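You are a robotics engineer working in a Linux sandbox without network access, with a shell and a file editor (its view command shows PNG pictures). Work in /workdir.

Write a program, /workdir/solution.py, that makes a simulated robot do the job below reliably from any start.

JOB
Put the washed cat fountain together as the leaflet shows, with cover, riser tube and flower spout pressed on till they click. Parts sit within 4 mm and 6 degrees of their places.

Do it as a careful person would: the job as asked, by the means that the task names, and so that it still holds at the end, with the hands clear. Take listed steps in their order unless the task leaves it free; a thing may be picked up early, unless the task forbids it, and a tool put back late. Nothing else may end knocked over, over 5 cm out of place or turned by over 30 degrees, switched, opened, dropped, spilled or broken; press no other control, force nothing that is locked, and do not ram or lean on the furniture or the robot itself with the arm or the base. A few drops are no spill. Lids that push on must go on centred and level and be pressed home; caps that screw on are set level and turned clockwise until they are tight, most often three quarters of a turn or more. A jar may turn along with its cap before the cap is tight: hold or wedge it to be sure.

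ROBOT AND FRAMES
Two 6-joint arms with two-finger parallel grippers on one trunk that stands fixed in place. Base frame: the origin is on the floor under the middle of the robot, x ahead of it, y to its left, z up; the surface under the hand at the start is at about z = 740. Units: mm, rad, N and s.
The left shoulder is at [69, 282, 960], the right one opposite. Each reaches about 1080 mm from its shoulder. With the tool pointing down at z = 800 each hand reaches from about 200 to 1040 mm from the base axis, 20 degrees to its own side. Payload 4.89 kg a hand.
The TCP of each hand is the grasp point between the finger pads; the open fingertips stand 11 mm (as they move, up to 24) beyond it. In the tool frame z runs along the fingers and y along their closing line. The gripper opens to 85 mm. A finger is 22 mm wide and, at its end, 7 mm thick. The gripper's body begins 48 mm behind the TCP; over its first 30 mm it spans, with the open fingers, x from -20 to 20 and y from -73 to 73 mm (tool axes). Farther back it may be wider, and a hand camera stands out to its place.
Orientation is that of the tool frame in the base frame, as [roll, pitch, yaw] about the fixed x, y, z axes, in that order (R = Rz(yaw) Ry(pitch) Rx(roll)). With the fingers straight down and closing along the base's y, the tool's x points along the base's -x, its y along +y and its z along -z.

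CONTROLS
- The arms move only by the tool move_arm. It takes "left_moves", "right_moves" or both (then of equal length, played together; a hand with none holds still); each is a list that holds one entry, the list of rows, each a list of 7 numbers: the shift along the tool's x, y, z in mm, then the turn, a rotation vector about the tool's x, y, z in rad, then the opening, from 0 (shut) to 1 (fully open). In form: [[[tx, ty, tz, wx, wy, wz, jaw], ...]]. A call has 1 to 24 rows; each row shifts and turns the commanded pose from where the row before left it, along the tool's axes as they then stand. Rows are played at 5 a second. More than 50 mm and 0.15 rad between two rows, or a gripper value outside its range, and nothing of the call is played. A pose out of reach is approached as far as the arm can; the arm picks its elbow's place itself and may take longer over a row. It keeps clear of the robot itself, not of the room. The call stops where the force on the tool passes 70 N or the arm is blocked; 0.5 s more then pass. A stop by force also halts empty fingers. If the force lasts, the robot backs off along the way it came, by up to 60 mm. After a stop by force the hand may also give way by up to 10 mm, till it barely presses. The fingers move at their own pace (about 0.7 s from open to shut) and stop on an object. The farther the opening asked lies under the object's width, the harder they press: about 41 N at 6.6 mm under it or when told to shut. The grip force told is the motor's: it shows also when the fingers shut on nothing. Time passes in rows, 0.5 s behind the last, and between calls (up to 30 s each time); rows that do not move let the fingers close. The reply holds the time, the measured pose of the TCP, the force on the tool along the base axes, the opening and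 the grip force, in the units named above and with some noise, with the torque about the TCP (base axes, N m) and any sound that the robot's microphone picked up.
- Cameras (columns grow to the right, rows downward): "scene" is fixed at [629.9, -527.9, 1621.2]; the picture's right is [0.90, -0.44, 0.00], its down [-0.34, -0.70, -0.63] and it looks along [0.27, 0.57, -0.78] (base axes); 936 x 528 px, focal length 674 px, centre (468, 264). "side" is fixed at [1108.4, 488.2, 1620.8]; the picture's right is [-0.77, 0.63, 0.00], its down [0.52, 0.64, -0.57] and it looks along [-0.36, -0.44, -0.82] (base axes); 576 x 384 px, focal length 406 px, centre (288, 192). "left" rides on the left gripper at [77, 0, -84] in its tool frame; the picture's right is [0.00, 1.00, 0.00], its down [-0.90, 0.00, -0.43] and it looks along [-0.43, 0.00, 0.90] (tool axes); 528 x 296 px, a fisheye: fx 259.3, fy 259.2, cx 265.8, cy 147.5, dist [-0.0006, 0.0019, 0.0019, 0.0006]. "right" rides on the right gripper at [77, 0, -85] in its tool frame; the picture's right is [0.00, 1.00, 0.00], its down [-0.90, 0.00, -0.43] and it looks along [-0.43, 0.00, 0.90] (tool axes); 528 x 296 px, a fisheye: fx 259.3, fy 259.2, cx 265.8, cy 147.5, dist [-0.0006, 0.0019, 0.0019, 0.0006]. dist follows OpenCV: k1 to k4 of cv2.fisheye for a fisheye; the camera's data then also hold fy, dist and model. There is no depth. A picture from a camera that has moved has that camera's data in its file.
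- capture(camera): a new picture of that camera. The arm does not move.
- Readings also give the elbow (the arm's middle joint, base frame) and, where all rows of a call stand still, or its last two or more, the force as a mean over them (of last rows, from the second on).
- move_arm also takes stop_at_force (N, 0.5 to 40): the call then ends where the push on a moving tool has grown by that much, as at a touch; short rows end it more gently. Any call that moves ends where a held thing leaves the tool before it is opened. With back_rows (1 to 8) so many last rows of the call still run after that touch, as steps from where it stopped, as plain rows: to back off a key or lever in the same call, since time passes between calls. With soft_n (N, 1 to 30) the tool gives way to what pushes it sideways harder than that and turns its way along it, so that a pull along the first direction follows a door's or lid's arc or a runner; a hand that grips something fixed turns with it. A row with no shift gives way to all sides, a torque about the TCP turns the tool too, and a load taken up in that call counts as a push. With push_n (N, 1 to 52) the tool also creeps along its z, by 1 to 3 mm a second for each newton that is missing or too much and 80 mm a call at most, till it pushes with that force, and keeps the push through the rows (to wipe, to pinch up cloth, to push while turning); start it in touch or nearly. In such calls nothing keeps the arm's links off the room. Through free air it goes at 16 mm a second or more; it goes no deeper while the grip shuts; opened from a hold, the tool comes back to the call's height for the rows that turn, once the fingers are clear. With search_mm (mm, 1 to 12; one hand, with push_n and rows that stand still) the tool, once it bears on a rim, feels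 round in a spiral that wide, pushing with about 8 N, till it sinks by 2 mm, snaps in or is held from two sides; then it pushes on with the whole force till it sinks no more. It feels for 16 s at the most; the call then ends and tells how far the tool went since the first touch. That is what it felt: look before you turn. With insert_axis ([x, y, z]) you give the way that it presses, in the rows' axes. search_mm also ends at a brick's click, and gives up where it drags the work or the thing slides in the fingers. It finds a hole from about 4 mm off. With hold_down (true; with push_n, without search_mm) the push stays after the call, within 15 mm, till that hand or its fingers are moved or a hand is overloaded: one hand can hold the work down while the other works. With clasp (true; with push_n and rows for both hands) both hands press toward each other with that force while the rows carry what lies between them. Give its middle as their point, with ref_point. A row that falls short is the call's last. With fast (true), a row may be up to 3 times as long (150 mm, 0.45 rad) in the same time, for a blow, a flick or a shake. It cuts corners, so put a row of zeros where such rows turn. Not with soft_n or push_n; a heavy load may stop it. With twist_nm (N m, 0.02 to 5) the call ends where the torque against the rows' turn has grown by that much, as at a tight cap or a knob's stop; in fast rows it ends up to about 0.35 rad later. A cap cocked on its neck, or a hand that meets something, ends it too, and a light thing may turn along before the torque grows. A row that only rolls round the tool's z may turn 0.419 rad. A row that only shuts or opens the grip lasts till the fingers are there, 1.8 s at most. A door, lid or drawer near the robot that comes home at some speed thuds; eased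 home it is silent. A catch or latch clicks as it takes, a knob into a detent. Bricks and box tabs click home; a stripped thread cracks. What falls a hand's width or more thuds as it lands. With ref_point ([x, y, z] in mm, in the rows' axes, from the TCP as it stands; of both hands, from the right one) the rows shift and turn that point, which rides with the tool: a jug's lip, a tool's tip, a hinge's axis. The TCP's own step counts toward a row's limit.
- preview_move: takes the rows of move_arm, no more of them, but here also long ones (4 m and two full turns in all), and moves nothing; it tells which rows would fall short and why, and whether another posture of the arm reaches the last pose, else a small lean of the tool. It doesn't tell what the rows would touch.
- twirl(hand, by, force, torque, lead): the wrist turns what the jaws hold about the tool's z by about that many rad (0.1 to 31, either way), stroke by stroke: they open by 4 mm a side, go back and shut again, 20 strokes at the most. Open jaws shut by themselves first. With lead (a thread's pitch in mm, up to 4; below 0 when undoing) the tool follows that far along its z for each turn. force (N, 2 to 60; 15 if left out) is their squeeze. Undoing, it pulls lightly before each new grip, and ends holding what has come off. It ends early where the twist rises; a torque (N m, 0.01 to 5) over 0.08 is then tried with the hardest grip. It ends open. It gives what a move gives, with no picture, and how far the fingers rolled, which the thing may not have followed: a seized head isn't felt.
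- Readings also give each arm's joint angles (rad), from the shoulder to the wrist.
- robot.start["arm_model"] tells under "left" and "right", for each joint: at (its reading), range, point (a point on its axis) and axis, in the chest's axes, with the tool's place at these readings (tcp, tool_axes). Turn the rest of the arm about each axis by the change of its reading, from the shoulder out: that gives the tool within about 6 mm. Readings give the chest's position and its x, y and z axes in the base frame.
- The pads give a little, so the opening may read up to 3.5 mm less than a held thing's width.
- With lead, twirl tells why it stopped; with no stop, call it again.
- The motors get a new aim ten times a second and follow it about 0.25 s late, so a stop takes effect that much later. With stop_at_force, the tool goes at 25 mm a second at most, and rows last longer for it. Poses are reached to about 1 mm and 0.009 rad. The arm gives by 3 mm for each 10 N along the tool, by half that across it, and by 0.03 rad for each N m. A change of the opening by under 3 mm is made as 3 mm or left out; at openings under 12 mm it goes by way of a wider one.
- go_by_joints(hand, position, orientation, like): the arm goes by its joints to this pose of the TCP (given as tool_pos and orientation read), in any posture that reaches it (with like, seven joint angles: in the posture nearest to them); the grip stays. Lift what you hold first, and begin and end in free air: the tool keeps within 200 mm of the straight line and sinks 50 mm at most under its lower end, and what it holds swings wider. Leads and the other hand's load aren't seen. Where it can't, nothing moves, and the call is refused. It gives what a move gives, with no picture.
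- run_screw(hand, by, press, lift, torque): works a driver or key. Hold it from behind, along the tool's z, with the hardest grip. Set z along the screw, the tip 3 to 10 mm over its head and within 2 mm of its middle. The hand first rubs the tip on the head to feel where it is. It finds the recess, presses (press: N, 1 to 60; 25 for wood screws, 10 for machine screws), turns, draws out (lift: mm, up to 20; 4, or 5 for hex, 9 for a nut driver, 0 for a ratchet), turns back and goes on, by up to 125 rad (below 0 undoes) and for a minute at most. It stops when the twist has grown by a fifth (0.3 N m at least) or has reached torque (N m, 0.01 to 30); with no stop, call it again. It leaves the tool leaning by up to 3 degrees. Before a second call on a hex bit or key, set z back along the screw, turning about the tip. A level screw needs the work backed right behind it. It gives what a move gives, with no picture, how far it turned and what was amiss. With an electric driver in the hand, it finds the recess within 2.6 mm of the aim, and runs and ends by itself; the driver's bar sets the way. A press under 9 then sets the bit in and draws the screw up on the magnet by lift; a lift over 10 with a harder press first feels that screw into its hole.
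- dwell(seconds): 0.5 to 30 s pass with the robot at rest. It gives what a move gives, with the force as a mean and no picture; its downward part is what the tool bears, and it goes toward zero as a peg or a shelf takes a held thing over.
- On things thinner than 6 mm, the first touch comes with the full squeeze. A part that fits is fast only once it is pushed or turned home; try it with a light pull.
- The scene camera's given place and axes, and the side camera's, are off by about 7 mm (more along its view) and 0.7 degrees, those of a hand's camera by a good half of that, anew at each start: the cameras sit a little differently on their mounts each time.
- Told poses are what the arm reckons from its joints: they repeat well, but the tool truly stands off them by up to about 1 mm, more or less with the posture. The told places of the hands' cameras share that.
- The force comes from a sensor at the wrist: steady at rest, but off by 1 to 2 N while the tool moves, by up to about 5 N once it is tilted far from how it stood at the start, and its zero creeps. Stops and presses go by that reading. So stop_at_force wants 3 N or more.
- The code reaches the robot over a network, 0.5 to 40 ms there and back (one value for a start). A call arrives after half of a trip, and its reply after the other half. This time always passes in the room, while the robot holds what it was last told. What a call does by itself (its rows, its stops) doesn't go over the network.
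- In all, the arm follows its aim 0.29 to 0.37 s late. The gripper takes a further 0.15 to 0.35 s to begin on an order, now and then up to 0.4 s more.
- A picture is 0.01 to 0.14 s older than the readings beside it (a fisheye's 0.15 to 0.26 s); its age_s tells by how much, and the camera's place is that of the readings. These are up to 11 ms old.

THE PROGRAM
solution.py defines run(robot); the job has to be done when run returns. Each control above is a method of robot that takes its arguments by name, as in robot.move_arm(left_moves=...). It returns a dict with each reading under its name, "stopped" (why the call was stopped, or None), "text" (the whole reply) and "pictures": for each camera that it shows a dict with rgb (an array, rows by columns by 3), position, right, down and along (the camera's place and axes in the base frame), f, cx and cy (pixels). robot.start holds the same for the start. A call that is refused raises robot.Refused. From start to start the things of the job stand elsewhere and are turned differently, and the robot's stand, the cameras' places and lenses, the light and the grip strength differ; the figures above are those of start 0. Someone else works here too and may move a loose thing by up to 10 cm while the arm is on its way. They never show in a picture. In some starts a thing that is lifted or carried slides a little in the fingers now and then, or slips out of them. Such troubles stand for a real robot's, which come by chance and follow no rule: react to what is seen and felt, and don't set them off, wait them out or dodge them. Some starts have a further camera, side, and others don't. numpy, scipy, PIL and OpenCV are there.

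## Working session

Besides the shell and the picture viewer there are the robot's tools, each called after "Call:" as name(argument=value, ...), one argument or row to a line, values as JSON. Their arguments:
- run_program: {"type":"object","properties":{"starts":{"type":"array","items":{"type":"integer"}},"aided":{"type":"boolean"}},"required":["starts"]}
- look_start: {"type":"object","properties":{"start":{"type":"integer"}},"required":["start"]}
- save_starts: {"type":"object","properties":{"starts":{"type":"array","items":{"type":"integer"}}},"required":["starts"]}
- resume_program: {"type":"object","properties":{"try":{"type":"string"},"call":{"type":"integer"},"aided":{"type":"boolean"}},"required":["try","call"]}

Start 0 reads:
t: 0.0
left_tool_pos: [575.2, 320.4, 1036.2]
left_orientation: [3.141, -0.002, -3.14]
left_contact_force: [-0.2, 0.3, 0.2]
left_wrist_torque: [-0.05, -0.03, 0.0]
left_width: 85.1
left_finger_force: 0.1
left_joint angles: [-0.066, 0.072, 0.0, 1.772, 1.843, 1.571, -0.066]
left_elbow: [91.2, 414.8, 1383.9]
right_tool_pos: [546.8, -122.7, 1049.9]
right_orientation: [-3.142, 0.0, -3.138]
right_contact_force: [-0.1, 0.0, -0.2]
right_wrist_torque: [-0.01, -0.01, 0.0]
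right_width: 85.1
right_finger_force: 0.0
right_joint angles: [0.311, 0.169, 0.0, 1.623, 1.794, 1.571, 0.307]
right_elbow: [126.0, -391.1, 1379.0]
chest position: [0.2, -0.0, 960.0]
chest axes: [[1.0, 0.0002, 0.0], [-0.0002, 1.0, 0.0], [0.0, 0.0, 1.0]]
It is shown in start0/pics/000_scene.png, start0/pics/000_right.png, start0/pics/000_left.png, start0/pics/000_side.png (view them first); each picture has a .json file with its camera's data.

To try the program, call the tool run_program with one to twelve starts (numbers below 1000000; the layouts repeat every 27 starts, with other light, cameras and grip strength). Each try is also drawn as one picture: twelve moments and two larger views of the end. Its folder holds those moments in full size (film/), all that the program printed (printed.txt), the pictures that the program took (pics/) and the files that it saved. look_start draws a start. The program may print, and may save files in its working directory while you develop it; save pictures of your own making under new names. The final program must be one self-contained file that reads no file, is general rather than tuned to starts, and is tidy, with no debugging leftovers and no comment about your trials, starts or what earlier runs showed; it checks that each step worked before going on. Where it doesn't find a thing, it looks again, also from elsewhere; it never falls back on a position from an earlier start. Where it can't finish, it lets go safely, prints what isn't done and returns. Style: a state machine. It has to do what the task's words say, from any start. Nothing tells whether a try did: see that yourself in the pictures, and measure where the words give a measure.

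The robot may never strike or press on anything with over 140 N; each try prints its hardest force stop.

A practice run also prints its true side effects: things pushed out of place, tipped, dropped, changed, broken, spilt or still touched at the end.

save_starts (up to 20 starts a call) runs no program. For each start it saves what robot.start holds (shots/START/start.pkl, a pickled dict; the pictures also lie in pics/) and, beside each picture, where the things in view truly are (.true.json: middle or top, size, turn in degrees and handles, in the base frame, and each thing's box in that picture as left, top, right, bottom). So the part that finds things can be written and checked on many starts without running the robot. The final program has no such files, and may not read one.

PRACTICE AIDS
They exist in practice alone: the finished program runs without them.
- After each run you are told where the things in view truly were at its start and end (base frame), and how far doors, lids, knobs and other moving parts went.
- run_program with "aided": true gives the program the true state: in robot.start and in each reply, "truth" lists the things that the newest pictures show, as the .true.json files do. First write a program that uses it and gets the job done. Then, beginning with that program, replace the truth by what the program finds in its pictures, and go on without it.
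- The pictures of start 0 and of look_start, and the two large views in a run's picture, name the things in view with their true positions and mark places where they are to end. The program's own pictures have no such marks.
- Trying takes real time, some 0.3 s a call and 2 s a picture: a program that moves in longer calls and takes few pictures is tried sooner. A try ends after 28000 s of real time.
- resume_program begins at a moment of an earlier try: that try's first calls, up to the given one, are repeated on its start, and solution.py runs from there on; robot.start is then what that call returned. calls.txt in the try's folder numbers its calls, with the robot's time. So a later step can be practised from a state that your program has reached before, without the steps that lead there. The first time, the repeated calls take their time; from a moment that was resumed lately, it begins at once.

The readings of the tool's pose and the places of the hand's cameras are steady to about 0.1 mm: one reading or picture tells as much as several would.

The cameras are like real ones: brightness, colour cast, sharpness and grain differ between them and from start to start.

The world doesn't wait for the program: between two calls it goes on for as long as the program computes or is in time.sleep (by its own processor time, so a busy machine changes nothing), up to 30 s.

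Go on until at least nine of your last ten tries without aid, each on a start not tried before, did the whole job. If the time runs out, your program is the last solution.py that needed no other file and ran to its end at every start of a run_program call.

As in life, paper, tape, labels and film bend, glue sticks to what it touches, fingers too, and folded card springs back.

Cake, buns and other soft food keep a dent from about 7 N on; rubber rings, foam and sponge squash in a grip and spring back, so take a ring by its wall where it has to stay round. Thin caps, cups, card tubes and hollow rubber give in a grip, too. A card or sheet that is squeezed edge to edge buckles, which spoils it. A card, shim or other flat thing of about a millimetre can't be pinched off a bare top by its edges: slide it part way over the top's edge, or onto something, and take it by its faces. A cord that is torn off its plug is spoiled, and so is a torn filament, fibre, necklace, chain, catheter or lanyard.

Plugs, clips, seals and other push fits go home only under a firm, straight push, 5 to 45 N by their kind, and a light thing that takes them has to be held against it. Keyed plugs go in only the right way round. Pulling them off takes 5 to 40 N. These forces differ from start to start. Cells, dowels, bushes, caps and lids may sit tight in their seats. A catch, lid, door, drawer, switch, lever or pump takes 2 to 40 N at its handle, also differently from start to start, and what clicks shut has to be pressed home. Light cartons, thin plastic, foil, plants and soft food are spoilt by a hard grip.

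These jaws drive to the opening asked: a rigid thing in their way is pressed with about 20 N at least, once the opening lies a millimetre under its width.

```bash
cd /workdir; ls -laR . | head -50; for f in start0/pics/*.json; do echo $f; cat $f; echo; done; nproc; free -g; python3 -V; pip list 2>/dev/null
```

```text
.:
total 16
drwxr-xr-x  4 agent agent 4096 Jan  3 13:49 .
drwxr-xr-x 22 root  root  4096 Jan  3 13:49 ..
drwxr-xr-x  2 agent agent 4096 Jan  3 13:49 pics
drwxr-xr-x  3 agent agent 4096 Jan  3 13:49 start0

./pics:
total 8
drwxr-xr-x 2 agent agent 4096 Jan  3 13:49 .
drwxr-xr-x 4 agent agent 4096 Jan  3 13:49 ..

./start0:
total 12
drwxr-xr-x 3 agent agent 4096 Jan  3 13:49 .
drwxr-xr-x 4 agent agent 4096 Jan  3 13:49 ..
drwxr-xr-x 2 agent agent 4096 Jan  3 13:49 pics

./start0/pics:
total 1500
drwxr-xr-x 2 agent agent   4096 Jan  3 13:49 .
drwxr-xr-x 3 agent agent   4096 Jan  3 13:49 ..
-rw-r--r-- 1 agent agent    267 Jan  1  1970 000_left.json
-rw-r--r-- 1 agent agent 198692 Jan  1  1970 000_left.png
-rw-r--r-- 1 agent agent    269 Jan  1  1970 000_right.json
-rw-r--r-- 1 agent agent 204692 Jan  1  1970 000_right.png
-rw-r--r-- 1 agent agent    197 Jan  1  1970 000_scene.json
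-rw-r--r-- 1 agent agent 712254 Jan  1  1970 000_scene.png
-rw-r--r-- 1 agent agent    197 Jan  1  1970 000_side.json
-rw-r--r-- 1 agent agent 393115 Jan  1  1970 000_side.png
start0/pics/000_left.json
{"position": [498.5, 320.0, 1121.6], "right": [-0.0008, 1.0, 0.0009], "down": [0.903, 0.0004, 0.4296], "along": [0.4296, 0.0012, -0.903], "f": 259.3, "cx": 265.8, "cy": 147.5, "fy": 259.2, "dist": [-0.0006, 0.0019, 0.0019, 0.0006], "model": "fisheye", "age_s": 0.238}
start0/pics/000_right.json
{"position": [470.6, -123.2, 1134.6], "right": [-0.0023, 1.0, 0.0022], "down": [0.9026, 0.0011, 0.4306], "along": [0.4306, 0.003, -0.9026], "f": 259.3, "cx": 265.8, "cy": 147.5, "fy": 259.2, "dist": [-0.0006, 0.0019, 0.0019, 0.0006], "model": "fisheye", "age_s": 0.216}
start0/pics/000_scene.json
{"position": [629.9, -527.9, 1621.2], "right": [0.8996, -0.4367, 0.0], "down": [-0.3396, -0.6995, -0.6289], "along": [0.2746, 0.5657, -0.7775], "f": 673.7, "cx": 468.0, "cy": 264.0, "age_s": 0.135}
start0/pics/000_side.json
{"position": [1108.4, 488.2, 1620.8], "right": [-0.7729, 0.6345, 0.0], "down": [0.5227, 0.6367, -0.5669], "along": [-0.3597, -0.4381, -0.8238], "f": 405.7, "cx": 288.0, "cy": 192.0, "age_s": 0.111}
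2
               total        used        free      shared  buff/cache   available
Mem:               3           0           3           0           0           3
Swap:              0           0           0
Python 3.13.15
```

View /workdir/start0/pics/000_scene.png

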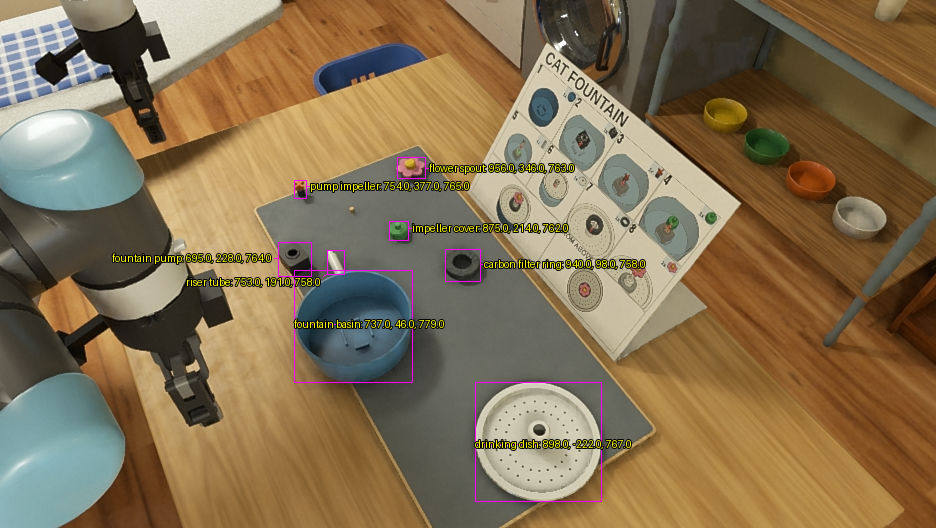

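View /workdir/start0/pics/000_right.png

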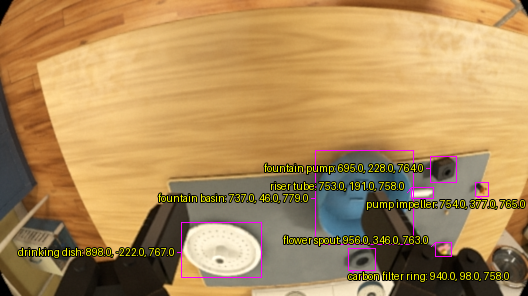

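View /workdir/start0/pics/000_left.png

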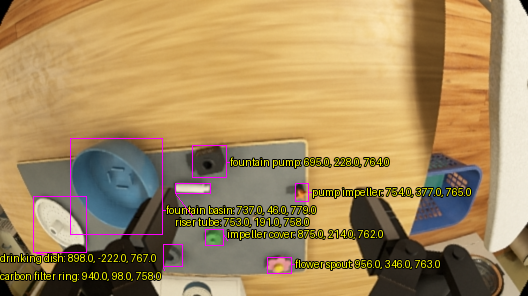

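View /workdir/start0/pics/000_side.png

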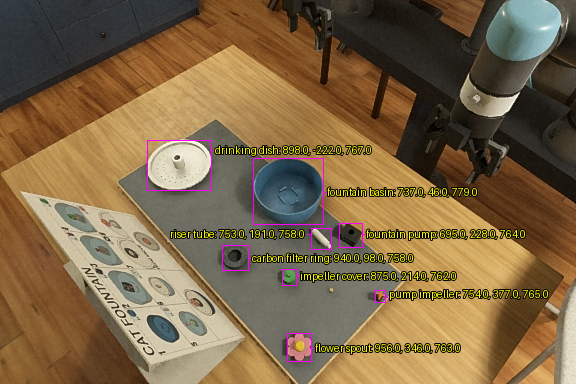

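Call:
save_starts(
  starts=[0,1,2,3,4,5,6,7,8,9,10,11,12,13,14,15,16,17,18,19],
)

```text
shots/0: start.pkl, pics/000_scene.true.json, pics/000_right.true.json, pics/000_left.true.json, pics/000_side.true.json
shots/1: start.pkl, pics/000_scene.true.json, pics/000_right.true.json, pics/000_left.true.json, pics/000_side.true.json
shots/2: start.pkl, pics/000_scene.true.json, pics/000_right.true.json, pics/000_left.true.json, pics/000_side.true.json
shots/3: start.pkl, pics/000_scene.true.json, pics/000_right.true.json, pics/000_left.true.json, pics/000_side.true.json
shots/4: start.pkl, pics/000_scene.true.json, pics/000_right.true.json, pics/000_left.true.json, pics/000_side.true.json
shots/5: start.pkl, pics/000_scene.true.json, pics/000_right.true.json, pics/000_left.true.json, pics/000_side.true.json
shots/6: start.pkl, pics/000_scene.true.json, pics/000_right.true.json, pics/000_left.true.json, pics/000_side.true.json
shots/7: start.pkl, pics/000_scene.true.json, pics/000_right.true.json, pics/000_left.true.json, pics/000_side.true.json
shots/8: start.pkl, pics/000_scene.true.json, pics/000_right.true.json, pics/000_left.true.json, pics/000_side.true.json
shots/9: start.pkl, pics/000_scene.true.json, pics/000_right.true.json, pics/000_left.true.json, pics/000_side.true.json
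shots/10: start.pkl, pics/000_scene.true.json, pics/000_right.true.json, pics/000_left.true.json, pics/000_side.true.json
shots/11: start.pkl, pics/000_scene.true.json, pics/000_right.true.json, pics/000_left.true.json, pics/000_side.true.json
shots/12: start.pkl, pics/000_scene.true.json, pics/000_right.true.json, pics/000_left.true.json, pics/000_side.true.json
shots/13: start.pkl, pics/000_scene.true.json, pics/000_right.true.json, pics/000_left.true.json, pics/000_side.true.json
shots/14: start.pkl, pics/000_scene.true.json, pics/000_right.true.json, pics/000_left.true.json, pics/000_side.true.json
shots/15: start.pkl, pics/000_scene.true.json, pics/000_right.true.json, pics/000_left.true.json, pics/000_side.true.json
shots/16: start.pkl, pics/000_scene.true.json, pics/000_right.true.json, pics/000_left.true.json, pics/000_side.true.json
shots/17: start.pkl, pics/000_scene.true.json, pics/000_right.true.json, pics/000_left.true.json, pics/000_side.true.json
shots/18: start.pkl, pics/000_scene.true.json, pics/000_right.true.json, pics/000_left.true.json, pics/000_side.true.json
shots/19: start.pkl, pics/000_scene.true.json, pics/000_right.true.json, pics/000_left.true.json, pics/000_side.true.json
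```

Call:
save_starts(
  starts=[20,21,22,23,24,25,26],
)

```text
shots/20: start.pkl, pics/000_scene.true.json, pics/000_right.true.json, pics/000_left.true.json, pics/000_side.true.json
shots/21: start.pkl, pics/000_scene.true.json, pics/000_right.true.json, pics/000_left.true.json, pics/000_side.true.json
shots/22: start.pkl, pics/000_scene.true.json, pics/000_right.true.json, pics/000_left.true.json, pics/000_side.true.json
shots/23: start.pkl, pics/000_scene.true.json, pics/000_right.true.json, pics/000_left.true.json, pics/000_side.true.json
shots/24: start.pkl, pics/000_scene.true.json, pics/000_right.true.json, pics/000_left.true.json, pics/000_side.true.json
shots/25: start.pkl, pics/000_scene.true.json, pics/000_right.true.json, pics/000_left.true.json, pics/000_side.true.json
shots/26: start.pkl, pics/000_scene.true.json, pics/000_right.true.json, pics/000_left.true.json, pics/000_side.true.json
```

```bash
cd /workdir; ls shots/0 shots/0/pics; cat shots/0/pics/000_scene.true.json; echo; python3 -c "
import pickle
d=pickle.load(open('shots/0/start.pkl','rb'))
for k,v in d.items():
    if k=='pictures':
        for c,p in v.items(): print(c,{a:(b if a!='rgb' else b.shape) for a,b in p.items()})
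    else: print(k,v)
"; python3 -c "
import numpy, scipy, cv2, PIL; print(numpy.__version__, scipy.__version__, cv2.__version__, PIL.__version__)"; python3 -c "import matplotlib"; python3 -c "import sklearn"; python3 -c "import torch"; which gcc g++ cc
```

```text
shots/0:
pics
start.pkl

shots/0/pics:
000_left.json
000_left.png
000_left.true.json
000_right.json
000_right.png
000_right.true.json
000_scene.json
000_scene.png
000_scene.true.json
000_side.json
000_side.png
000_side.true.json
{"time_s": 0.0, "things": [{"name": "fountain basin", "centre": [737.0, 46.0, 779.0], "size": [172.0, 172.0, 58.0], "yaw": -94.0, "tilt": 0, "foot_top_z": [750.0, 808.0], "box": [294, 270, 412, 382]}, {"name": "fountain pump", "centre": [695.0, 228.0, 764.0], "size": [44.0, 36.0, 29.0], "yaw": 104.0, "tilt": 0, "foot_top_z": [750.0, 779.0], "box": [278, 242, 311, 276]}, {"name": "pump impeller", "centre": [754.0, 377.0, 765.0], "size": [21.0, 21.0, 30.0], "yaw": 30.0, "tilt": 0, "foot_top_z": [750.0, 779.0], "box": [294, 180, 306, 198]}, {"name": "drinking dish", "centre": [898.0, -222.0, 767.0], "size": [172.0, 172.0, 35.0], "yaw": 18.0, "tilt": 0, "foot_top_z": [750.0, 785.0], "box": [475, 382, 601, 501]}, {"name": "carbon filter ring", "centre": [940.0, 98.0, 758.0], "size": [58.0, 58.0, 16.0], "yaw": -138.0, "tilt": 0, "foot_top_z": [750.0, 766.0], "box": [445, 249, 480, 281]}, {"name": "impeller cover", "centre": [875.0, 214.0, 762.0], "size": [32.0, 31.0, 25.0], "yaw": -51.0, "tilt": 0, "foot_top_z": [750.0, 775.0], "box": [389, 221, 408, 240]}, {"name": "riser tube", "centre": [753.0, 191.0, 758.0], "size": [16.0, 16.0, 59.0], "yaw": 94.0, "tilt": 90, "foot_top_z": [750.0, 766.0], "box": [327, 250, 344, 274]}, {"name": "flower spout", "centre": [956.0, 346.0, 763.0], "size": [52.0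, 52.0, 26.0], "yaw": 49.0, "tilt": 0, "foot_top_z": [750.0, 776.0], "box": [397, 157, 425, 178]}]}
stopped None
text t: 0.0
left_tool_pos: [575.2, 320.4, 1036.2]
left_orientation: [3.141, -0.002, -3.14]
left_contact_force: [-0.2, 0.3, 0.2]
left_wrist_torque: [-0.05, -0.03, 0.0]
left_width: 85.1
left_finger_force: 0.1
left_joint angles: [-0.066, 0.072, 0.0, 1.772, 1.843, 1.571, -0.066]
left_elbow: [91.2, 414.8, 1383.9]
right_tool_pos: [546.8, -122.7, 1049.9]
right_orientation: [-3.142, 0.0, -3.138]
right_contact_force: [-0.1, 0.0, -0.2]
right_wrist_torque: [-0.01, -0.01, 0.0]
right_width: 85.1
right_finger_force: 0.0
right_joint angles: [0.311, 0.169, 0.0, 1.623, 1.794, 1.571, 0.307]
right_elbow: [126.0, -391.1, 1379.0]
chest position: [0.2, -0.0, 960.0]
chest axes: [[1.0, 0.0002, 0.0], [-0.0002, 1.0, 0.0], [0.0, 0.0, 1.0]]
t 0.0
left_tool_pos [575.2, 320.4, 1036.2]
left_orientation [3.141, -0.002, -3.14]
left_contact_force [-0.2, 0.3, 0.2]
left_wrist_torque [-0.05, -0.03, 0.0]
left_width 85.1
left_finger_force 0.1
left_joint angles [-0.066, 0.072, 0.0, 1.772, 1.843, 1.571, -0.066]
left_elbow [91.2, 414.8, 1383.9]
right_tool_pos [546.8, -122.7, 1049.9]
right_orientation [-3.142, 0.0, -3.138]
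right_contact_force [-0.1, 0.0, -0.2]
right_wrist_torque [-0.01, -0.01, 0.0]
right_width 85.1
right_finger_force 0.0
right_joint angles [0.311, 0.169, 0.0, 1.623, 1.794, 1.571, 0.307]
right_elbow [126.0, -391.1, 1379.0]
chest position [0.2, -0.0, 960.0]
chest axes [[1.0, 0.0002, 0.0], [-0.0002, 1.0, 0.0], [0.0, 0.0, 1.0]]
scene {'position': array([ 629.9, -527.9, 1621.2]), 'right': array([ 0.8996, -0.4367,  0.    ]), 'down': array([-0.3396, -0.6995, -0.6289]), 'along': array([ 0.2746,  0.5657, -0.7775]), 'f': 673.7, 'cx': 468.0, 'cy': 264.0, 'age_s': 0.135, 'rgb': (528, 936, 3)}
right {'position': array([ 470.6, -123.2, 1134.6]), 'right': array([-0.0023,  1.    ,  0.0022]), 'down': array([0.9026, 0.0011, 0.4306]), 'along': array([ 0.4306,  0.003 , -0.9026]), 'f': 259.3, 'cx': 265.8, 'cy': 147.5, 'fy': 259.2, 'dist': array([-0.0006,  0.0019,  0.0019,  0.0006]), 'model': 'fisheye', 'age_s': 0.216, 'rgb': (296, 528, 3)}
left {'position': array([ 498.5,  320. , 1121.6]), 'right': array([-8.e-04,  1.e+00,  9.e-04]), 'down': array([9.030e-01, 4.000e-04, 4.296e-01]), 'along': array([ 0.4296,  0.0012, -0.903 ]), 'f': 259.3, 'cx': 265.8, 'cy': 147.5, 'fy': 259.2, 'dist': array([-0.0006,  0.0019,  0.0019,  0.0006]), 'model': 'fisheye', 'age_s': 0.238, 'rgb': (296, 528, 3)}
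side {'position': array([1108.4,  488.2, 1620.8]), 'right': array([-0.7729,  0.6345,  0.    ]), 'down': array([ 0.5227,  0.6367, -0.5669]), 'along': array([-0.3597, -0.4381, -0.8238]), 'f': 405.7, 'cx': 288.0, 'cy': 192.0, 'age_s': 0.111, 'rgb': (384, 576, 3)}
arm_model {'left': {'at': [-0.06702, 0.07138, 0.00017, 1.77238, 1.84254, 1.5701, -0.06562], 'range': [[-2.96706, 2.96706], [-1.65806, 1.95477], [0.0, 0.0], [0.03491, 2.86234], [-1.15192, 4.76475], [-2.96706, 2.96706], [-3.05433, 3.05433]], 'point': [[60.0, 420.0, 0.0], [69.2, 282.3, 0.0], [69.2, 282.3, 0.0], [90.7, 415.0, 423.9], [467.4, 440.3, 318.2], [475.9, 313.6, 318.2], [575.5, 320.2, 218.1]], 'axis': [[0.0, 0.0, -1.0], [-0.0669, 0.9978, 0.0], [0.0, 0.0, 0.0], [-0.0669, 0.9978, 0.0], [0.0669, -0.9978, 0.0], [0.9978, 0.0669, -0.0013], [0.0013, 0.0008, 1.0]], 'slides': [False, False, False, False, False, False, False], 'tcp': [575.3, 320.1, 76.1], 'tool_axes': [[-1.0, -0.0014, 0.0013], [-0.0014, 1.0, -0.0008], [-0.0013, -0.0008, -1.0]]}, 'right': {'at': [0.31067, 0.17017, 0.0, 1.62385, 1.79402, 1.5701, 0.30788], 'range': [[-2.96706, 2.96706], [-1.65806, 1.95477], [0.0, 0.0], [0.03491, 2.86234], [-1.15192, 4.76475], [-2.96706, 2.96706], [-3.05433, 3.05433]], 'point': [[60.0, -420.0, 0.0], [17.8, -288.6, 0.0], [17.8, -288.6, 0.0], [126.4, -391.3, 418.9], [490.4, -274.5, 332.1], [451.6, -153.6, 332.1], [546.8, -123.0, 232.1]], 'axis': [[0.0, 0.0, 1.0], [-0.3056, 0.9522, 0.0], [0.0, 0.0, 0.0], [-0.3056, 0.9522, 0.0], [0.3056, -0.9522, 0.0], [-0.9522, -0.3056, 0.0], [-0.0002, 0.0006, -1.0]], 'slides': [False, False, False, False, False, False, False], 'tcp': [546.7, -122.9, 90.0], 'tool_axes': [[-1.0, -0.0027, 0.0002], [-0.0027, 1.0, 0.0006], [-0.0002, 0.0006, -1.0]]}}
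2.3.5 1.16.1 4.12.0 12.3.0Traceback (most recent call last):
  File "<string>", line 1, in <module>
    import matplotlib
ModuleNotFoundError: No module named 'matplotlib'
Traceback (most recent call last):
  File "<string>", line 1, in <module>
    import sklearn
ModuleNotFoundError: No module named 'sklearn'
Traceback (most recent call last):
  File "<string>", line 1, in <module>
    import torch
ModuleNotFoundError: No module named 'torch'
which: no gcc in (/usr/local/sbin:/usr/local/bin:/usr/sbin:/usr/bin:/sbin:/bin)
which: no g++ in (/usr/local/sbin:/usr/local/bin:/usr/sbin:/usr/bin:/sbin:/bin)
which: no cc in (/usr/local/sbin:/usr/local/bin:/usr/sbin:/usr/bin:/sbin:/bin)
```

```bash
cd /workdir; mkdir -p v; python3 -c "
import pickle, json, cv2, numpy as np
ims=[]
for s in range(27):
    d=pickle.load(open(f'shots/{s}/start.pkl','rb'))
    import glob
    th={}
    for f in glob.glob(f'shots/{s}/pics/*.true.json'):
        for t in json.load(open(f))['things']: th[t['name']]=t
    print(s, list(d['pictures']), d['left_tool_pos'], d['right_tool_pos'], d['chest position'], d['pictures']['scene']['position'], d['pictures']['scene']['f'],d['pictures']['scene']['rgb'].shape)
    for n in sorted(th):
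        t=th[n]; print('    ',n,t['centre'],t['size'],t['yaw'],t['tilt'],t['foot_top_z'], {k:v for k,v in t.items() if k not in ('name','centre','size','yaw','tilt','foot_top_z','box')})
    ims.append(d['pictures']['scene']['rgb'])
for k in range(0,27,4):
    g=[cv2.resize(i,(936,528)) for i in ims[k:k+4]]
    while len(g)<4: g.append(g[0]*0)
    m=np.vstack([np.hstack(g[:2]),np.hstack(g[2:])])
    cv2.imwrite(f'v/scene{k}.png',m[...,::-1])
" > v/starts.txt; head -100 v/starts.txt; grep -E '^[0-9]' v/starts.txt
```

```text
0 ['scene', 'right', 'left', 'side'] [575.2, 320.4, 1036.2] [546.8, -122.7, 1049.9] [0.2, -0.0, 960.0] [ 629.9 -527.9 1621.2] 673.7 (528, 936, 3)
     carbon filter ring [940.0, 98.0, 758.0] [58.0, 58.0, 16.0] -138.0 0 [750.0, 766.0] {}
     drinking dish [898.0, -222.0, 767.0] [172.0, 172.0, 35.0] 18.0 0 [750.0, 785.0] {}
     flower spout [956.0, 346.0, 763.0] [52.0, 52.0, 26.0] 49.0 0 [750.0, 776.0] {}
     fountain basin [737.0, 46.0, 779.0] [172.0, 172.0, 58.0] -94.0 0 [750.0, 808.0] {}
     fountain pump [695.0, 228.0, 764.0] [44.0, 36.0, 29.0] 104.0 0 [750.0, 779.0] {}
     impeller cover [875.0, 214.0, 762.0] [32.0, 31.0, 25.0] -51.0 0 [750.0, 775.0] {}
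     pump impeller [754.0, 377.0, 765.0] [21.0, 21.0, 30.0] 30.0 0 [750.0, 779.0] {}
     riser tube [753.0, 191.0, 758.0] [16.0, 16.0, 59.0] 94.0 90 [750.0, 766.0] {}
1 ['scene', 'right', 'left', 'side'] [619.8, 371.9, 1039.8] [543.8, -135.7, 1079.4] [0.0, -0.0, 960.0] [ 599.5 -733.9 1458.3] 689.0 (528, 936, 3)
     carbon filter ring [979.0, -112.0, 758.0] [58.0, 58.0, 16.0] -44.0 0 [750.0, 766.0] {}
     drinking dish [914.0, -278.0, 767.0] [172.0, 172.0, 35.0] -92.0 0 [750.0, 785.0] {}
     flower spout [917.0, 331.0, 763.0] [52.0, 52.0, 26.0] -105.0 0 [750.0, 776.0] {}
     fountain basin [728.0, -70.0, 779.0] [172.0, 172.0, 58.0] -99.0 0 [750.0, 808.0] {}
     fountain pump [749.0, 158.0, 764.0] [44.0, 36.0, 29.0] -80.0 0 [750.0, 779.0] {}
     impeller cover [910.0, 102.0, 762.0] [32.0, 31.0, 25.0] 103.0 0 [750.0, 775.0] {}
     pump impeller [790.0, 281.0, 765.0] [21.0, 21.0, 30.0] -45.0 0 [750.0, 779.0] {}
     riser tube [831.0, 246.0, 779.0] [16.0, 16.0, 59.0] -88.0 0 [750.0, 809.0] {}
2 ['scene', 'right', 'left', 'side'] [518.6, 306.7, 1008.8] [564.2, -273.5, 1054.5] [0.2, 0.0, 960.0] [ 501.4  818.8 1788.8] 725.3 (528, 936, 3)
     carbon filter ring [891.0, -120.0, 758.0] [58.0, 58.0, 16.0] -139.0 0 [750.0, 766.0] {}
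     drinking dish [884.0, -298.0, 767.0] [172.0, 172.0, 35.0] 2.0 0 [750.0, 785.0] {}
     flower spout [1013.0, 269.0, 763.0] [52.0, 52.0, 26.0] 25.0 0 [750.0, 776.0] {}
     fountain basin [742.0, -85.0, 779.0] [172.0, 172.0, 58.0] -92.0 0 [750.0, 808.0] {}
     fountain pump [758.0, 67.0, 764.0] [44.0, 36.0, 29.0] -105.0 0 [750.0, 779.0] {}
     impeller cover [984.0, 92.0, 762.0] [32.0, 31.0, 25.0] -51.0 0 [750.0, 775.0] {}
     pump impeller [762.0, 270.0, 765.0] [21.0, 21.0, 30.0] -77.0 0 [750.0, 779.0] {}
     riser tube [845.0, 195.0, 779.0] [16.0, 16.0, 59.0] -92.0 0 [750.0, 809.0] {}
3 ['scene', 'right', 'left', 'side'] [590.2, 435.5, 1001.8] [538.0, -158.4, 1078.8] [0.2, 0.1, 960.0] [ 587.2 -444.8 1661.3] 613.1 (528, 936, 3)
     carbon filter ring [884.0, 174.0, 758.0] [58.0, 58.0, 16.0] -142.0 0 [750.0, 766.0] {}
     drinking dish [773.0, -232.0, 767.0] [172.0, 172.0, 35.0] 162.0 0 [750.0, 785.0] {}
     flower spout [831.0, 330.0, 763.0] [52.0, 52.0, 26.0] -150.0 0 [750.0, 776.0] {}
     fountain basin [788.0, -5.0, 779.0] [172.0, 172.0, 58.0] -166.0 0 [750.0, 808.0] {}
     fountain pump [681.0, 186.0, 764.0] [44.0, 36.0, 29.0] -103.0 0 [750.0, 779.0] {}
     impeller cover [927.0, 48.0, 762.0] [32.0, 31.0, 25.0] 121.0 0 [750.0, 775.0] {}
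     pump impeller [685.0, 310.0, 765.0] [21.0, 21.0, 30.0] 48.0 0 [750.0, 779.0] {}
     riser tube [789.0, 192.0, 758.0] [16.0, 16.0, 59.0] 32.0 90 [750.0, 766.0] {}
0 ['scene', 'right', 'left', 'side'] [575.2, 320.4, 1036.2] [546.8, -122.7, 1049.9] [0.2, -0.0, 960.0] [ 629.9 -527.9 1621.2] 673.7 (528, 936, 3)
1 ['scene', 'right', 'left', 'side'] [619.8, 371.9, 1039.8] [543.8, -135.7, 1079.4] [0.0, -0.0, 960.0] [ 599.5 -733.9 1458.3] 689.0 (528, 936, 3)
2 ['scene', 'right', 'left', 'side'] [518.6, 306.7, 1008.8] [564.2, -273.5, 1054.5] [0.2, 0.0, 960.0] [ 501.4  818.8 1788.8] 725.3 (528, 936, 3)
3 ['scene', 'right', 'left', 'side'] [590.2, 435.5, 1001.8] [538.0, -158.4, 1078.8] [0.2, 0.1, 960.0] [ 587.2 -444.8 1661.3] 613.1 (528, 936, 3)Traceback (most recent call last):
  File "<string>", line 12, in <module>
    t=th[n]; print('    ',n,t['centre'],t['size'],t['yaw'],t['tilt'],t['foot_top_z'], {k:v for k,v in t.items() if k not in ('name','centre','size','yaw','tilt','foot_top_z','box')})
                                        ~^^^^^^^^
KeyError: 'size'
```

View /workdir/v/scene0.png

```text
The path /workdir/v/scene0.png does not exist. Please provide a valid path.
```

```bash
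cd /workdir; mkdir -p v; cat > v/list.py <<'E'
import pickle, json, cv2, numpy as np, glob
ims=[]
for s in range(27):
    d=pickle.load(open(f'shots/{s}/start.pkl','rb'))
    th={}
    for f in glob.glob(f'shots/{s}/pics/*.true.json'):
        for t in json.load(open(f))['things']:
            if t['name'] not in th or 'size' in t: th[t['name']]=t
    print(s, list(d['pictures']), d['left_tool_pos'], d['right_tool_pos'], d['chest position'], d['pictures']['scene']['position'], d['pictures']['scene']['f'],d['pictures']['scene']['rgb'].shape)
    for n in sorted(th):
        t=th[n]; print('    ',n,*[t.get(k) for k in ('centre','size','yaw','tilt','foot_top_z')], {k:v for k,v in t.items() if k not in ('name','centre','size','yaw','tilt','foot_top_z','box')} or '')
    ims.append(d['pictures']['scene']['rgb'])
for k in range(0,27,4):
    g=[cv2.resize(i,(936,528)) for i in ims[k:k+4]]
    while len(g)<4: g.append(g[0]*0)
    m=np.vstack([np.hstack(g[:2]),np.hstack(g[2:])])
    cv2.imwrite(f'v/scene{k}.png',m[...,::-1])
E
python3 v/list.py > v/starts.txt; grep -E '^[0-9]' v/starts.txt; grep -v -E '^[0-9]' v/starts.txt | sort | sed 's/\.0//g' | grep -v -E "dish|ring|flower|cover"
```

```text
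0 ['scene', 'right', 'left', 'side'] [575.2, 320.4, 1036.2] [546.8, -122.7, 1049.9] [0.2, -0.0, 960.0] [ 629.9 -527.9 1621.2] 673.7 (528, 936, 3)
1 ['scene', 'right', 'left', 'side'] [619.8, 371.9, 1039.8] [543.8, -135.7, 1079.4] [0.0, -0.0, 960.0] [ 599.5 -733.9 1458.3] 689.0 (528, 936, 3)
2 ['scene', 'right', 'left', 'side'] [518.6, 306.7, 1008.8] [564.2, -273.5, 1054.5] [0.2, 0.0, 960.0] [ 501.4  818.8 1788.8] 725.3 (528, 936, 3)
3 ['scene', 'right', 'left', 'side'] [590.2, 435.5, 1001.8] [538.0, -158.4, 1078.8] [0.2, 0.1, 960.0] [ 587.2 -444.8 1661.3] 613.1 (528, 936, 3)
4 ['scene', 'right', 'left', 'side'] [529.7, 183.8, 1047.9] [619.2, -255.2, 1052.1] [0.0, 0.1, 960.0] [ 590.7  554.7 1468.7] 725.3 (528, 936, 3)
5 ['scene', 'right', 'left', 'side'] [609.4, 275.4, 1004.7] [544.8, -131.1, 1058.2] [-0.1, 0.0, 960.0] [  432.7 -1010.   1632.7] 725.3 (528, 936, 3)
6 ['scene', 'right', 'left', 'side'] [626.2, 374.4, 1107.1] [556.8, -66.2, 1062.4] [-0.0, 0.1, 960.0] [ 298.3 -624.3 1366.6] 725.3 (528, 936, 3)
7 ['scene', 'right', 'left', 'side'] [584.6, 378.3, 1042.7] [592.6, -117.5, 1052.0] [0.1, -0.0, 960.2] [ 554.3 -700.2 1353.5] 681.1 (528, 936, 3)
8 ['scene', 'right', 'left', 'side'] [690.6, 339.3, 1041.1] [542.2, -141.2, 1089.8] [0.2, 0.0, 960.1] [ 497.  -684.8 1405. ] 725.3 (528, 936, 3)
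9 ['scene', 'right', 'left', 'side'] [522.7, 299.5, 1104.1] [549.4, -111.1, 1046.0] [-0.1, -0.1, 960.0] [ 558.6 -632.9 1432.5] 715.9 (528, 936, 3)
10 ['scene', 'right', 'left', 'side'] [519.0, 212.4, 1028.6] [618.4, -161.4, 1007.7] [0.0, -0.1, 959.9] [ 483.6  410.1 1635.2] 671.5 (528, 936, 3)
11 ['scene', 'right', 'left', 'side'] [565.3, 303.1, 1039.9] [542.8, -139.0, 1067.5] [-0.0, 0.1, 960.0] [ 332.7 -975.  1589.2] 725.3 (528, 936, 3)
12 ['scene', 'right', 'left', 'side'] [601.6, 322.8, 1046.9] [656.2, -229.0, 1034.3] [0.1, -0.1, 959.9] [ 643.7  742.5 1370.9] 626.8 (528, 936, 3)
13 ['scene', 'right', 'left', 'side'] [577.9, 259.0, 1082.9] [711.8, -261.4, 1005.8] [-0.2, -0.0, 959.8] [ 526.4  568.8 1444.1] 725.3 (528, 936, 3)
14 ['scene', 'right', 'left', 'side'] [502.0, 247.8, 1073.2] [553.7, -225.7, 1049.1] [-0.0, 0.1, 960.0] [ 616.4  449.7 1627.1] 704.0 (528, 936, 3)
15 ['scene', 'right', 'left', 'side'] [537.1, 369.5, 1048.7] [528.6, -186.9, 1098.9] [-0.0, -0.2, 959.9] [ 654.7 -608.6 1586.7] 700.7 (528, 936, 3)
16 ['scene', 'right', 'left', 'side'] [613.4, 302.8, 1104.9] [645.8, -199.9, 1049.5] [-0.0, -0.0, 959.9] [ 528.  -772.7 1460.9] 637.0 (528, 936, 3)
17 ['scene', 'right', 'left', 'side'] [602.6, 330.7, 1047.3] [552.9, -93.3, 1008.8] [0.1, 0.1, 960.0] [ 571.9  700.4 1403.9] 711.1 (528, 936, 3)
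18 ['scene', 'right', 'left', 'side'] [680.4, 419.6, 1025.1] [555.3, -74.5, 1033.2] [-0.1, 0.1, 959.8] [ 633.2 -754.3 1415.5] 720.2 (528, 936, 3)
19 ['scene', 'right', 'left', 'side'] [697.5, 332.2, 1045.7] [661.3, -261.2, 1054.5] [0.2, 0.1, 959.8] [ 496.8 1023.1 1557. ] 725.3 (528, 936, 3)
20 ['scene', 'right', 'left', 'side'] [546.0, 480.9, 1065.6] [558.2, -51.0, 1024.8] [-0.1, -0.1, 959.9] [ 574.8 -425.2 1579. ] 695.2 (528, 936, 3)
21 ['scene', 'right', 'left', 'side'] [672.7, 410.5, 1088.2] [546.4, -125.2, 1056.7] [-0.1, -0.0, 960.0] [ 639.4 -531.1 1493.6] 689.6 (528, 936, 3)
22 ['scene', 'right', 'left', 'side'] [618.0, 165.2, 1087.3] [676.6, -430.6, 1037.4] [-0.1, 0.1, 959.9] [1122.6 -539.8 1644.5] 533.0 (528, 936, 3)
23 ['scene', 'right', 'left', 'side'] [503.7, 469.7, 1064.2] [559.5, -30.2, 1067.0] [0.1, -0.2, 960.0] [ 667.  -539.7 1561.5] 705.8 (528, 936, 3)
24 ['scene', 'right', 'left', 'side'] [638.8, 440.2, 1019.7] [553.4, -89.2, 1075.7] [0.1, -0.2, 960.1] [ 530.2 -446.8 1689.1] 660.8 (528, 936, 3)
25 ['scene', 'right', 'left', 'side'] [526.1, 379.1, 1086.0] [551.4, -101.1, 1042.4] [-0.1, -0.2, 959.8] [ 522.7  807.5 1355.8] 701.7 (528, 936, 3)
26 ['scene', 'right', 'left', 'side'] [617.9, 415.6, 1061.2] [642.0, -76.9, 999.9] [0.2, -0.1, 960.0] [ 909.3  755.8 1475.2] 636.1 (528, 936, 3)
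     cat fountain leaflet [533, -19, 873] [420, 193, 265] 93 0 [740, 1005] 
     drying board [811, -6, 749] [700, 340, 19] 93 0 [740, 759] 
     drying board [817, -87, 749] [700, 340, 19] -95 0 [740, 759] 
     drying board [822, 161, 749] [700, 340, 19] -83 0 [740, 759] 
     drying board [829, 27, 749] [700, 340, 19] -86 0 [740, 759] 
     drying board [832, -109, 749] [700, 340, 19] -96 0 [740, 759] 
     drying board [836, -50, 749] [700, 340, 19] -92 0 [740, 759] 
     drying board [842, -61, 749] [700, 340, 19] -96 0 [740, 759] 
     drying board [844, 81, 749] [700, 340, 19] -87 0 [740, 759] 
     drying board [845, -68, 749] [700, 340, 19] -92 0 [740, 759] 
     drying board [850, -55, 749] [700, 340, 19] -93 0 [740, 759] 
     drying board [857, 44, 749] [700, 340, 19] -88 0 [740, 759] 
     drying board [864, 17, 749] [700, 340, 19] -86 0 [740, 759] 
     drying board [868, -8, 749] [700, 340, 19] -88 0 [740, 759] 
     fountain basin [696, -58, 779] [172, 172, 58] -100 0 [750, 808] 
     fountain basin [715, -143, 779] [172, 172, 58] -14 0 [750, 808] 
     fountain basin [715, 29, 779] [172, 172, 58] 7 0 [750, 808] 
     fountain basin [721, 18, 779] [172, 172, 58] -102 0 [750, 808] 
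     fountain basin [728, -70, 779] [172, 172, 58] -99 0 [750, 808] 
     fountain basin [730, 143, 779] [172, 172, 58] -51 0 [750, 808] 
     fountain basin [737, 46, 779] [172, 172, 58] -94 0 [750, 808] 
     fountain basin [742, -85, 779] [172, 172, 58] -92 0 [750, 808] 
     fountain basin [746, 29, 779] [172, 172, 58] -15 0 [750, 808] 
     fountain basin [746, 4, 779] [172, 172, 58] 85 0 [750, 808] 
     fountain basin [753, -81, 779] [172, 172, 58] -95 0 [750, 808] 
     fountain basin [762, 21, 779] [172, 172, 58] -75 0 [750, 808] 
     fountain basin [765, -59, 779] [172, 172, 58] -1 0 [750, 808] 
     fountain basin [767, -43, 779] [172, 172, 58] -88 0 [750, 808] 
     fountain basin [769, 9, 779] [172, 172, 58] -155 0 [750, 808] 
     fountain basin [774, 78, 779] [172, 172, 58] -85 0 [750, 808] 
     fountain basin [779, 77, 779] [172, 172, 58] -87 0 [750, 808] 
     fountain basin [784, 18, 779] [172, 172, 58] -86 0 [750, 808] 
     fountain basin [788, -5, 779] [172, 172, 58] -166 0 [750, 808] 
     fountain basin [790, 61, 779] [172, 172, 58] -84 0 [750, 808] 
     fountain basin [803, -10, 779] [172, 172, 58] -88 0 [750, 808] 
     fountain basin [808, 109, 779] [172, 172, 58] 108 0 [750, 808] 
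     fountain basin [814, -69, 779] [172, 172, 58] -116 0 [750, 808] 
     fountain basin [816, -43, 779] [172, 172, 58] -126 0 [750, 808] 
     fountain basin [875, -3, 779] [172, 172, 58] 93 0 [750, 808] 
     fountain basin [878, 45, 779] [172, 172, 58] 83 0 [750, 808] 
     fountain basin [889, 73, 779] [172, 172, 58] 123 0 [750, 808] 
     fountain pump [650, 312, 764] [44, 36, 29] 115 0 [750, 779] 
     fountain pump [681, 186, 764] [44, 36, 29] -103 0 [750, 779] 
     fountain pump [681, 205, 764] [44, 36, 29] -60 0 [750, 779] 
     fountain pump [687, 159, 764] [44, 36, 29] 47 0 [750, 779] 
     fountain pump [695, 228, 764] [44, 36, 29] 104 0 [750, 779] 
     fountain pump [697, 107, 764] [44, 36, 29] -59 0 [750, 779] 
     fountain pump [704, 200, 764] [44, 36, 29] 169 0 [750, 779] 
     fountain pump [708, 147, 764] [44, 36, 29] 170 0 [750, 779] 
     fountain pump [710, 137, 764] [44, 36, 29] 148 0 [750, 779] 
     fountain pump [711, 209, 764] [44, 36, 29] 20 0 [750, 779] 
     fountain pump [713, 108, 764] [44, 36, 29] 177 0 [750, 779] 
     fountain pump [717, 272, 764] [44, 36, 29] 27 0 [750, 779] 
     fountain pump [731, 50, 764] [44, 36, 29] -88 0 [750, 779] 
     fountain pump [732, 217, 764] [44, 36, 29] 132 0 [750, 779] 
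     fountain pump [732, 80, 764] [44, 36, 29] 63 0 [750, 779] 
     fountain pump [736, 195, 764] [44, 36, 29] 149 0 [750, 779] 
     fountain pump [739, 253, 764] [44, 36, 29] -107 0 [750, 779] 
     fountain pump [749, 158, 764] [44, 36, 29] -80 0 [750, 779] 
     fountain pump [758, 67, 764] [44, 36, 29] -105 0 [750, 779] 
     fountain pump [762, 225, 764] [44, 36, 29] -25 0 [750, 779] 
     fountain pump [777, 167, 764] [44, 36, 29] -86 0 [750, 779] 
     fountain pump [786, 43, 764] [44, 36, 29] 105 0 [750, 779] 
     fountain pump [790, 164, 764] [44, 36, 29] 167 0 [750, 779] 
     fountain pump [791, 320, 764] [44, 36, 29] 24 0 [750, 779] 
     fountain pump [795, 231, 764] [44, 36, 29] 91 0 [750, 779] 
     fountain pump [804, -75, 764] [44, 36, 29] 47 0 [750, 779] 
     fountain pump [926, -214, 764] [44, 36, 29] -65 0 [750, 779] 
     pump impeller [642, 288, 755] [21, 21, 30] -167 0 [740, 769] 
     pump impeller [649, 247, 748] [21, 21, 30] 131 86 [732, 764] 
     pump impeller [662, 390, 765] [21, 21, 30] -168 0 [750, 779] 
     pump impeller [669, 320, 765] [21, 21, 30] -176 0 [750, 779] 
     pump impeller [680, 272, 765] [21, 21, 30] 0 0 [750, 779] 
     pump impeller [685, 310, 765] [21, 21, 30] 48 0 [750, 779] 
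     pump impeller [689, 242, 755] [21, 21, 30] 146 0 [740, 769] 
     pump impeller [689, 264, 765] [21, 21, 30] -122 0 [750, 779] 
     pump impeller [724, 196, 765] [21, 21, 30] 22 0 [750, 779] 
     pump impeller [726, 458, 765] [21, 21, 30] 75 0 [750, 779] 
     pump impeller [736, 366, 765] [21, 21, 30] -111 0 [750, 779] 
     pump impeller [743, 298, 765] [21, 21, 30] -66 0 [750, 779] 
     pump impeller [754, 377, 765] [21, 21, 30] 30 0 [750, 779] 
     pump impeller [762, 270, 765] [21, 21, 30] -77 0 [750, 779] 
     pump impeller [764, 271, 765] [21, 21, 30] -24 0 [750, 779] 
     pump impeller [773, 312, 765] [21, 21, 30] -148 0 [750, 779] 
     pump impeller [777, 182, 765] [21, 21, 30] 10 0 [750, 779] 
     pump impeller [780, 171, 765] [21, 21, 30] -119 0 [750, 779] 
     pump impeller [787, 200, 765] [21, 21, 30] 174 0 [750, 779] 
     pump impeller [790, 281, 765] [21, 21, 30] -45 0 [750, 779] 
     pump impeller [792, 210, 765] [21, 21, 30] -70 0 [750, 779] 
     pump impeller [798, 372, 765] [21, 21, 30] -74 0 [750, 779] 
     pump impeller [799, 289, 765] [21, 21, 30] -88 0 [750, 779] 
     pump impeller [805, 301, 765] [21, 21, 30] 33 0 [750, 779] 
     pump impeller [818, 367, 765] [21, 21, 30] -175 0 [750, 779] 
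     pump impeller [823, 170, 765] [21, 21, 30] 19 0 [750, 779] 
     pump impeller [891, -345, 765] [21, 21, 30] 141 0 [750, 779] 
     riser tube [688, 155, 758] [16, 16, 59] 108 90 [748, 767] 
     riser tube [689, 207, 758] [16, 16, 59] 43 90 [750, 766] 
     riser tube [702, 131, 758] [16, 16, 59] -142 90 [748, 767] 
     riser tube [703, 180, 758] [16, 16, 59] 103 90 [750, 766] 
     riser tube [730, 290, 758] [16, 16, 59] -156 90 [750, 766] 
     riser tube [745, 143, 758] [16, 16, 59] 122 90 [750, 766] 
     riser tube [753, 191, 758] [16, 16, 59] 94 90 [750, 766] 
     riser tube [770, 222, 758] [16, 16, 59] 47 90 [750, 766] 
     riser tube [771, 174, 758] [16, 16, 59] 129 90 [750, 766] 
     riser tube [780, 111, 758] [16, 16, 59] -57 90 [750, 766] 
     riser tube [789, 192, 758] [16, 16, 59] 32 90 [750, 766] 
     riser tube [800, 196, 758] [16, 16, 59] -11 90 [750, 766] 
     riser tube [828, 339, 758] [16, 16, 59] 100 90 [750, 766] 
     riser tube [831, 246, 779] [16, 16, 59] -88 0 [750, 809] 
     riser tube [831, 295, 758] [16, 16, 59] -60 90 [750, 766] 
     riser tube [832, 182, 779] [16, 16, 59] -92 0 [750, 809] 
     riser tube [839, 338, 758] [16, 16, 59] -79 90 [750, 766] 
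     riser tube [845, 195, 779] [16, 16, 59] -92 0 [750, 809] 
     riser tube [847, 211, 758] [16, 16, 59] -147 90 [749, 767] 
     riser tube [854, 232, 758] [16, 16, 59] 80 90 [750, 766] 
     riser tube [874, 246, 758] [16, 16, 59] -94 90 [750, 766] 
     riser tube [874, 311, 779] [16, 16, 59] -87 0 [750, 809] 
     riser tube [879, 118, 758] [16, 16, 59] -75 90 [750, 766] 
     riser tube [879, 195, 758] [16, 16, 59] -179 90 [750, 766] 
     riser tube [888, 179, 758] [16, 16, 59] 151 90 [750, 766] 
     riser tube [895, -160, 758] [16, 16, 59] -33 90 [750, 766] 
     riser tube [931, 328, 758] [16, 16, 59] -46 90 [750, 766] 
     tea towel [344, 757, 882] None None None None {'corners': [[516, 649, 880], [502, 876, 881], [171, 861, 880], [189, 631, 880]], 'top_z': 896, 'own_corners': [[171, 861, 880], [173, 857, 882], [180, 859, 883], [185, 859, 886]], 'lies_open': 0.27}
```

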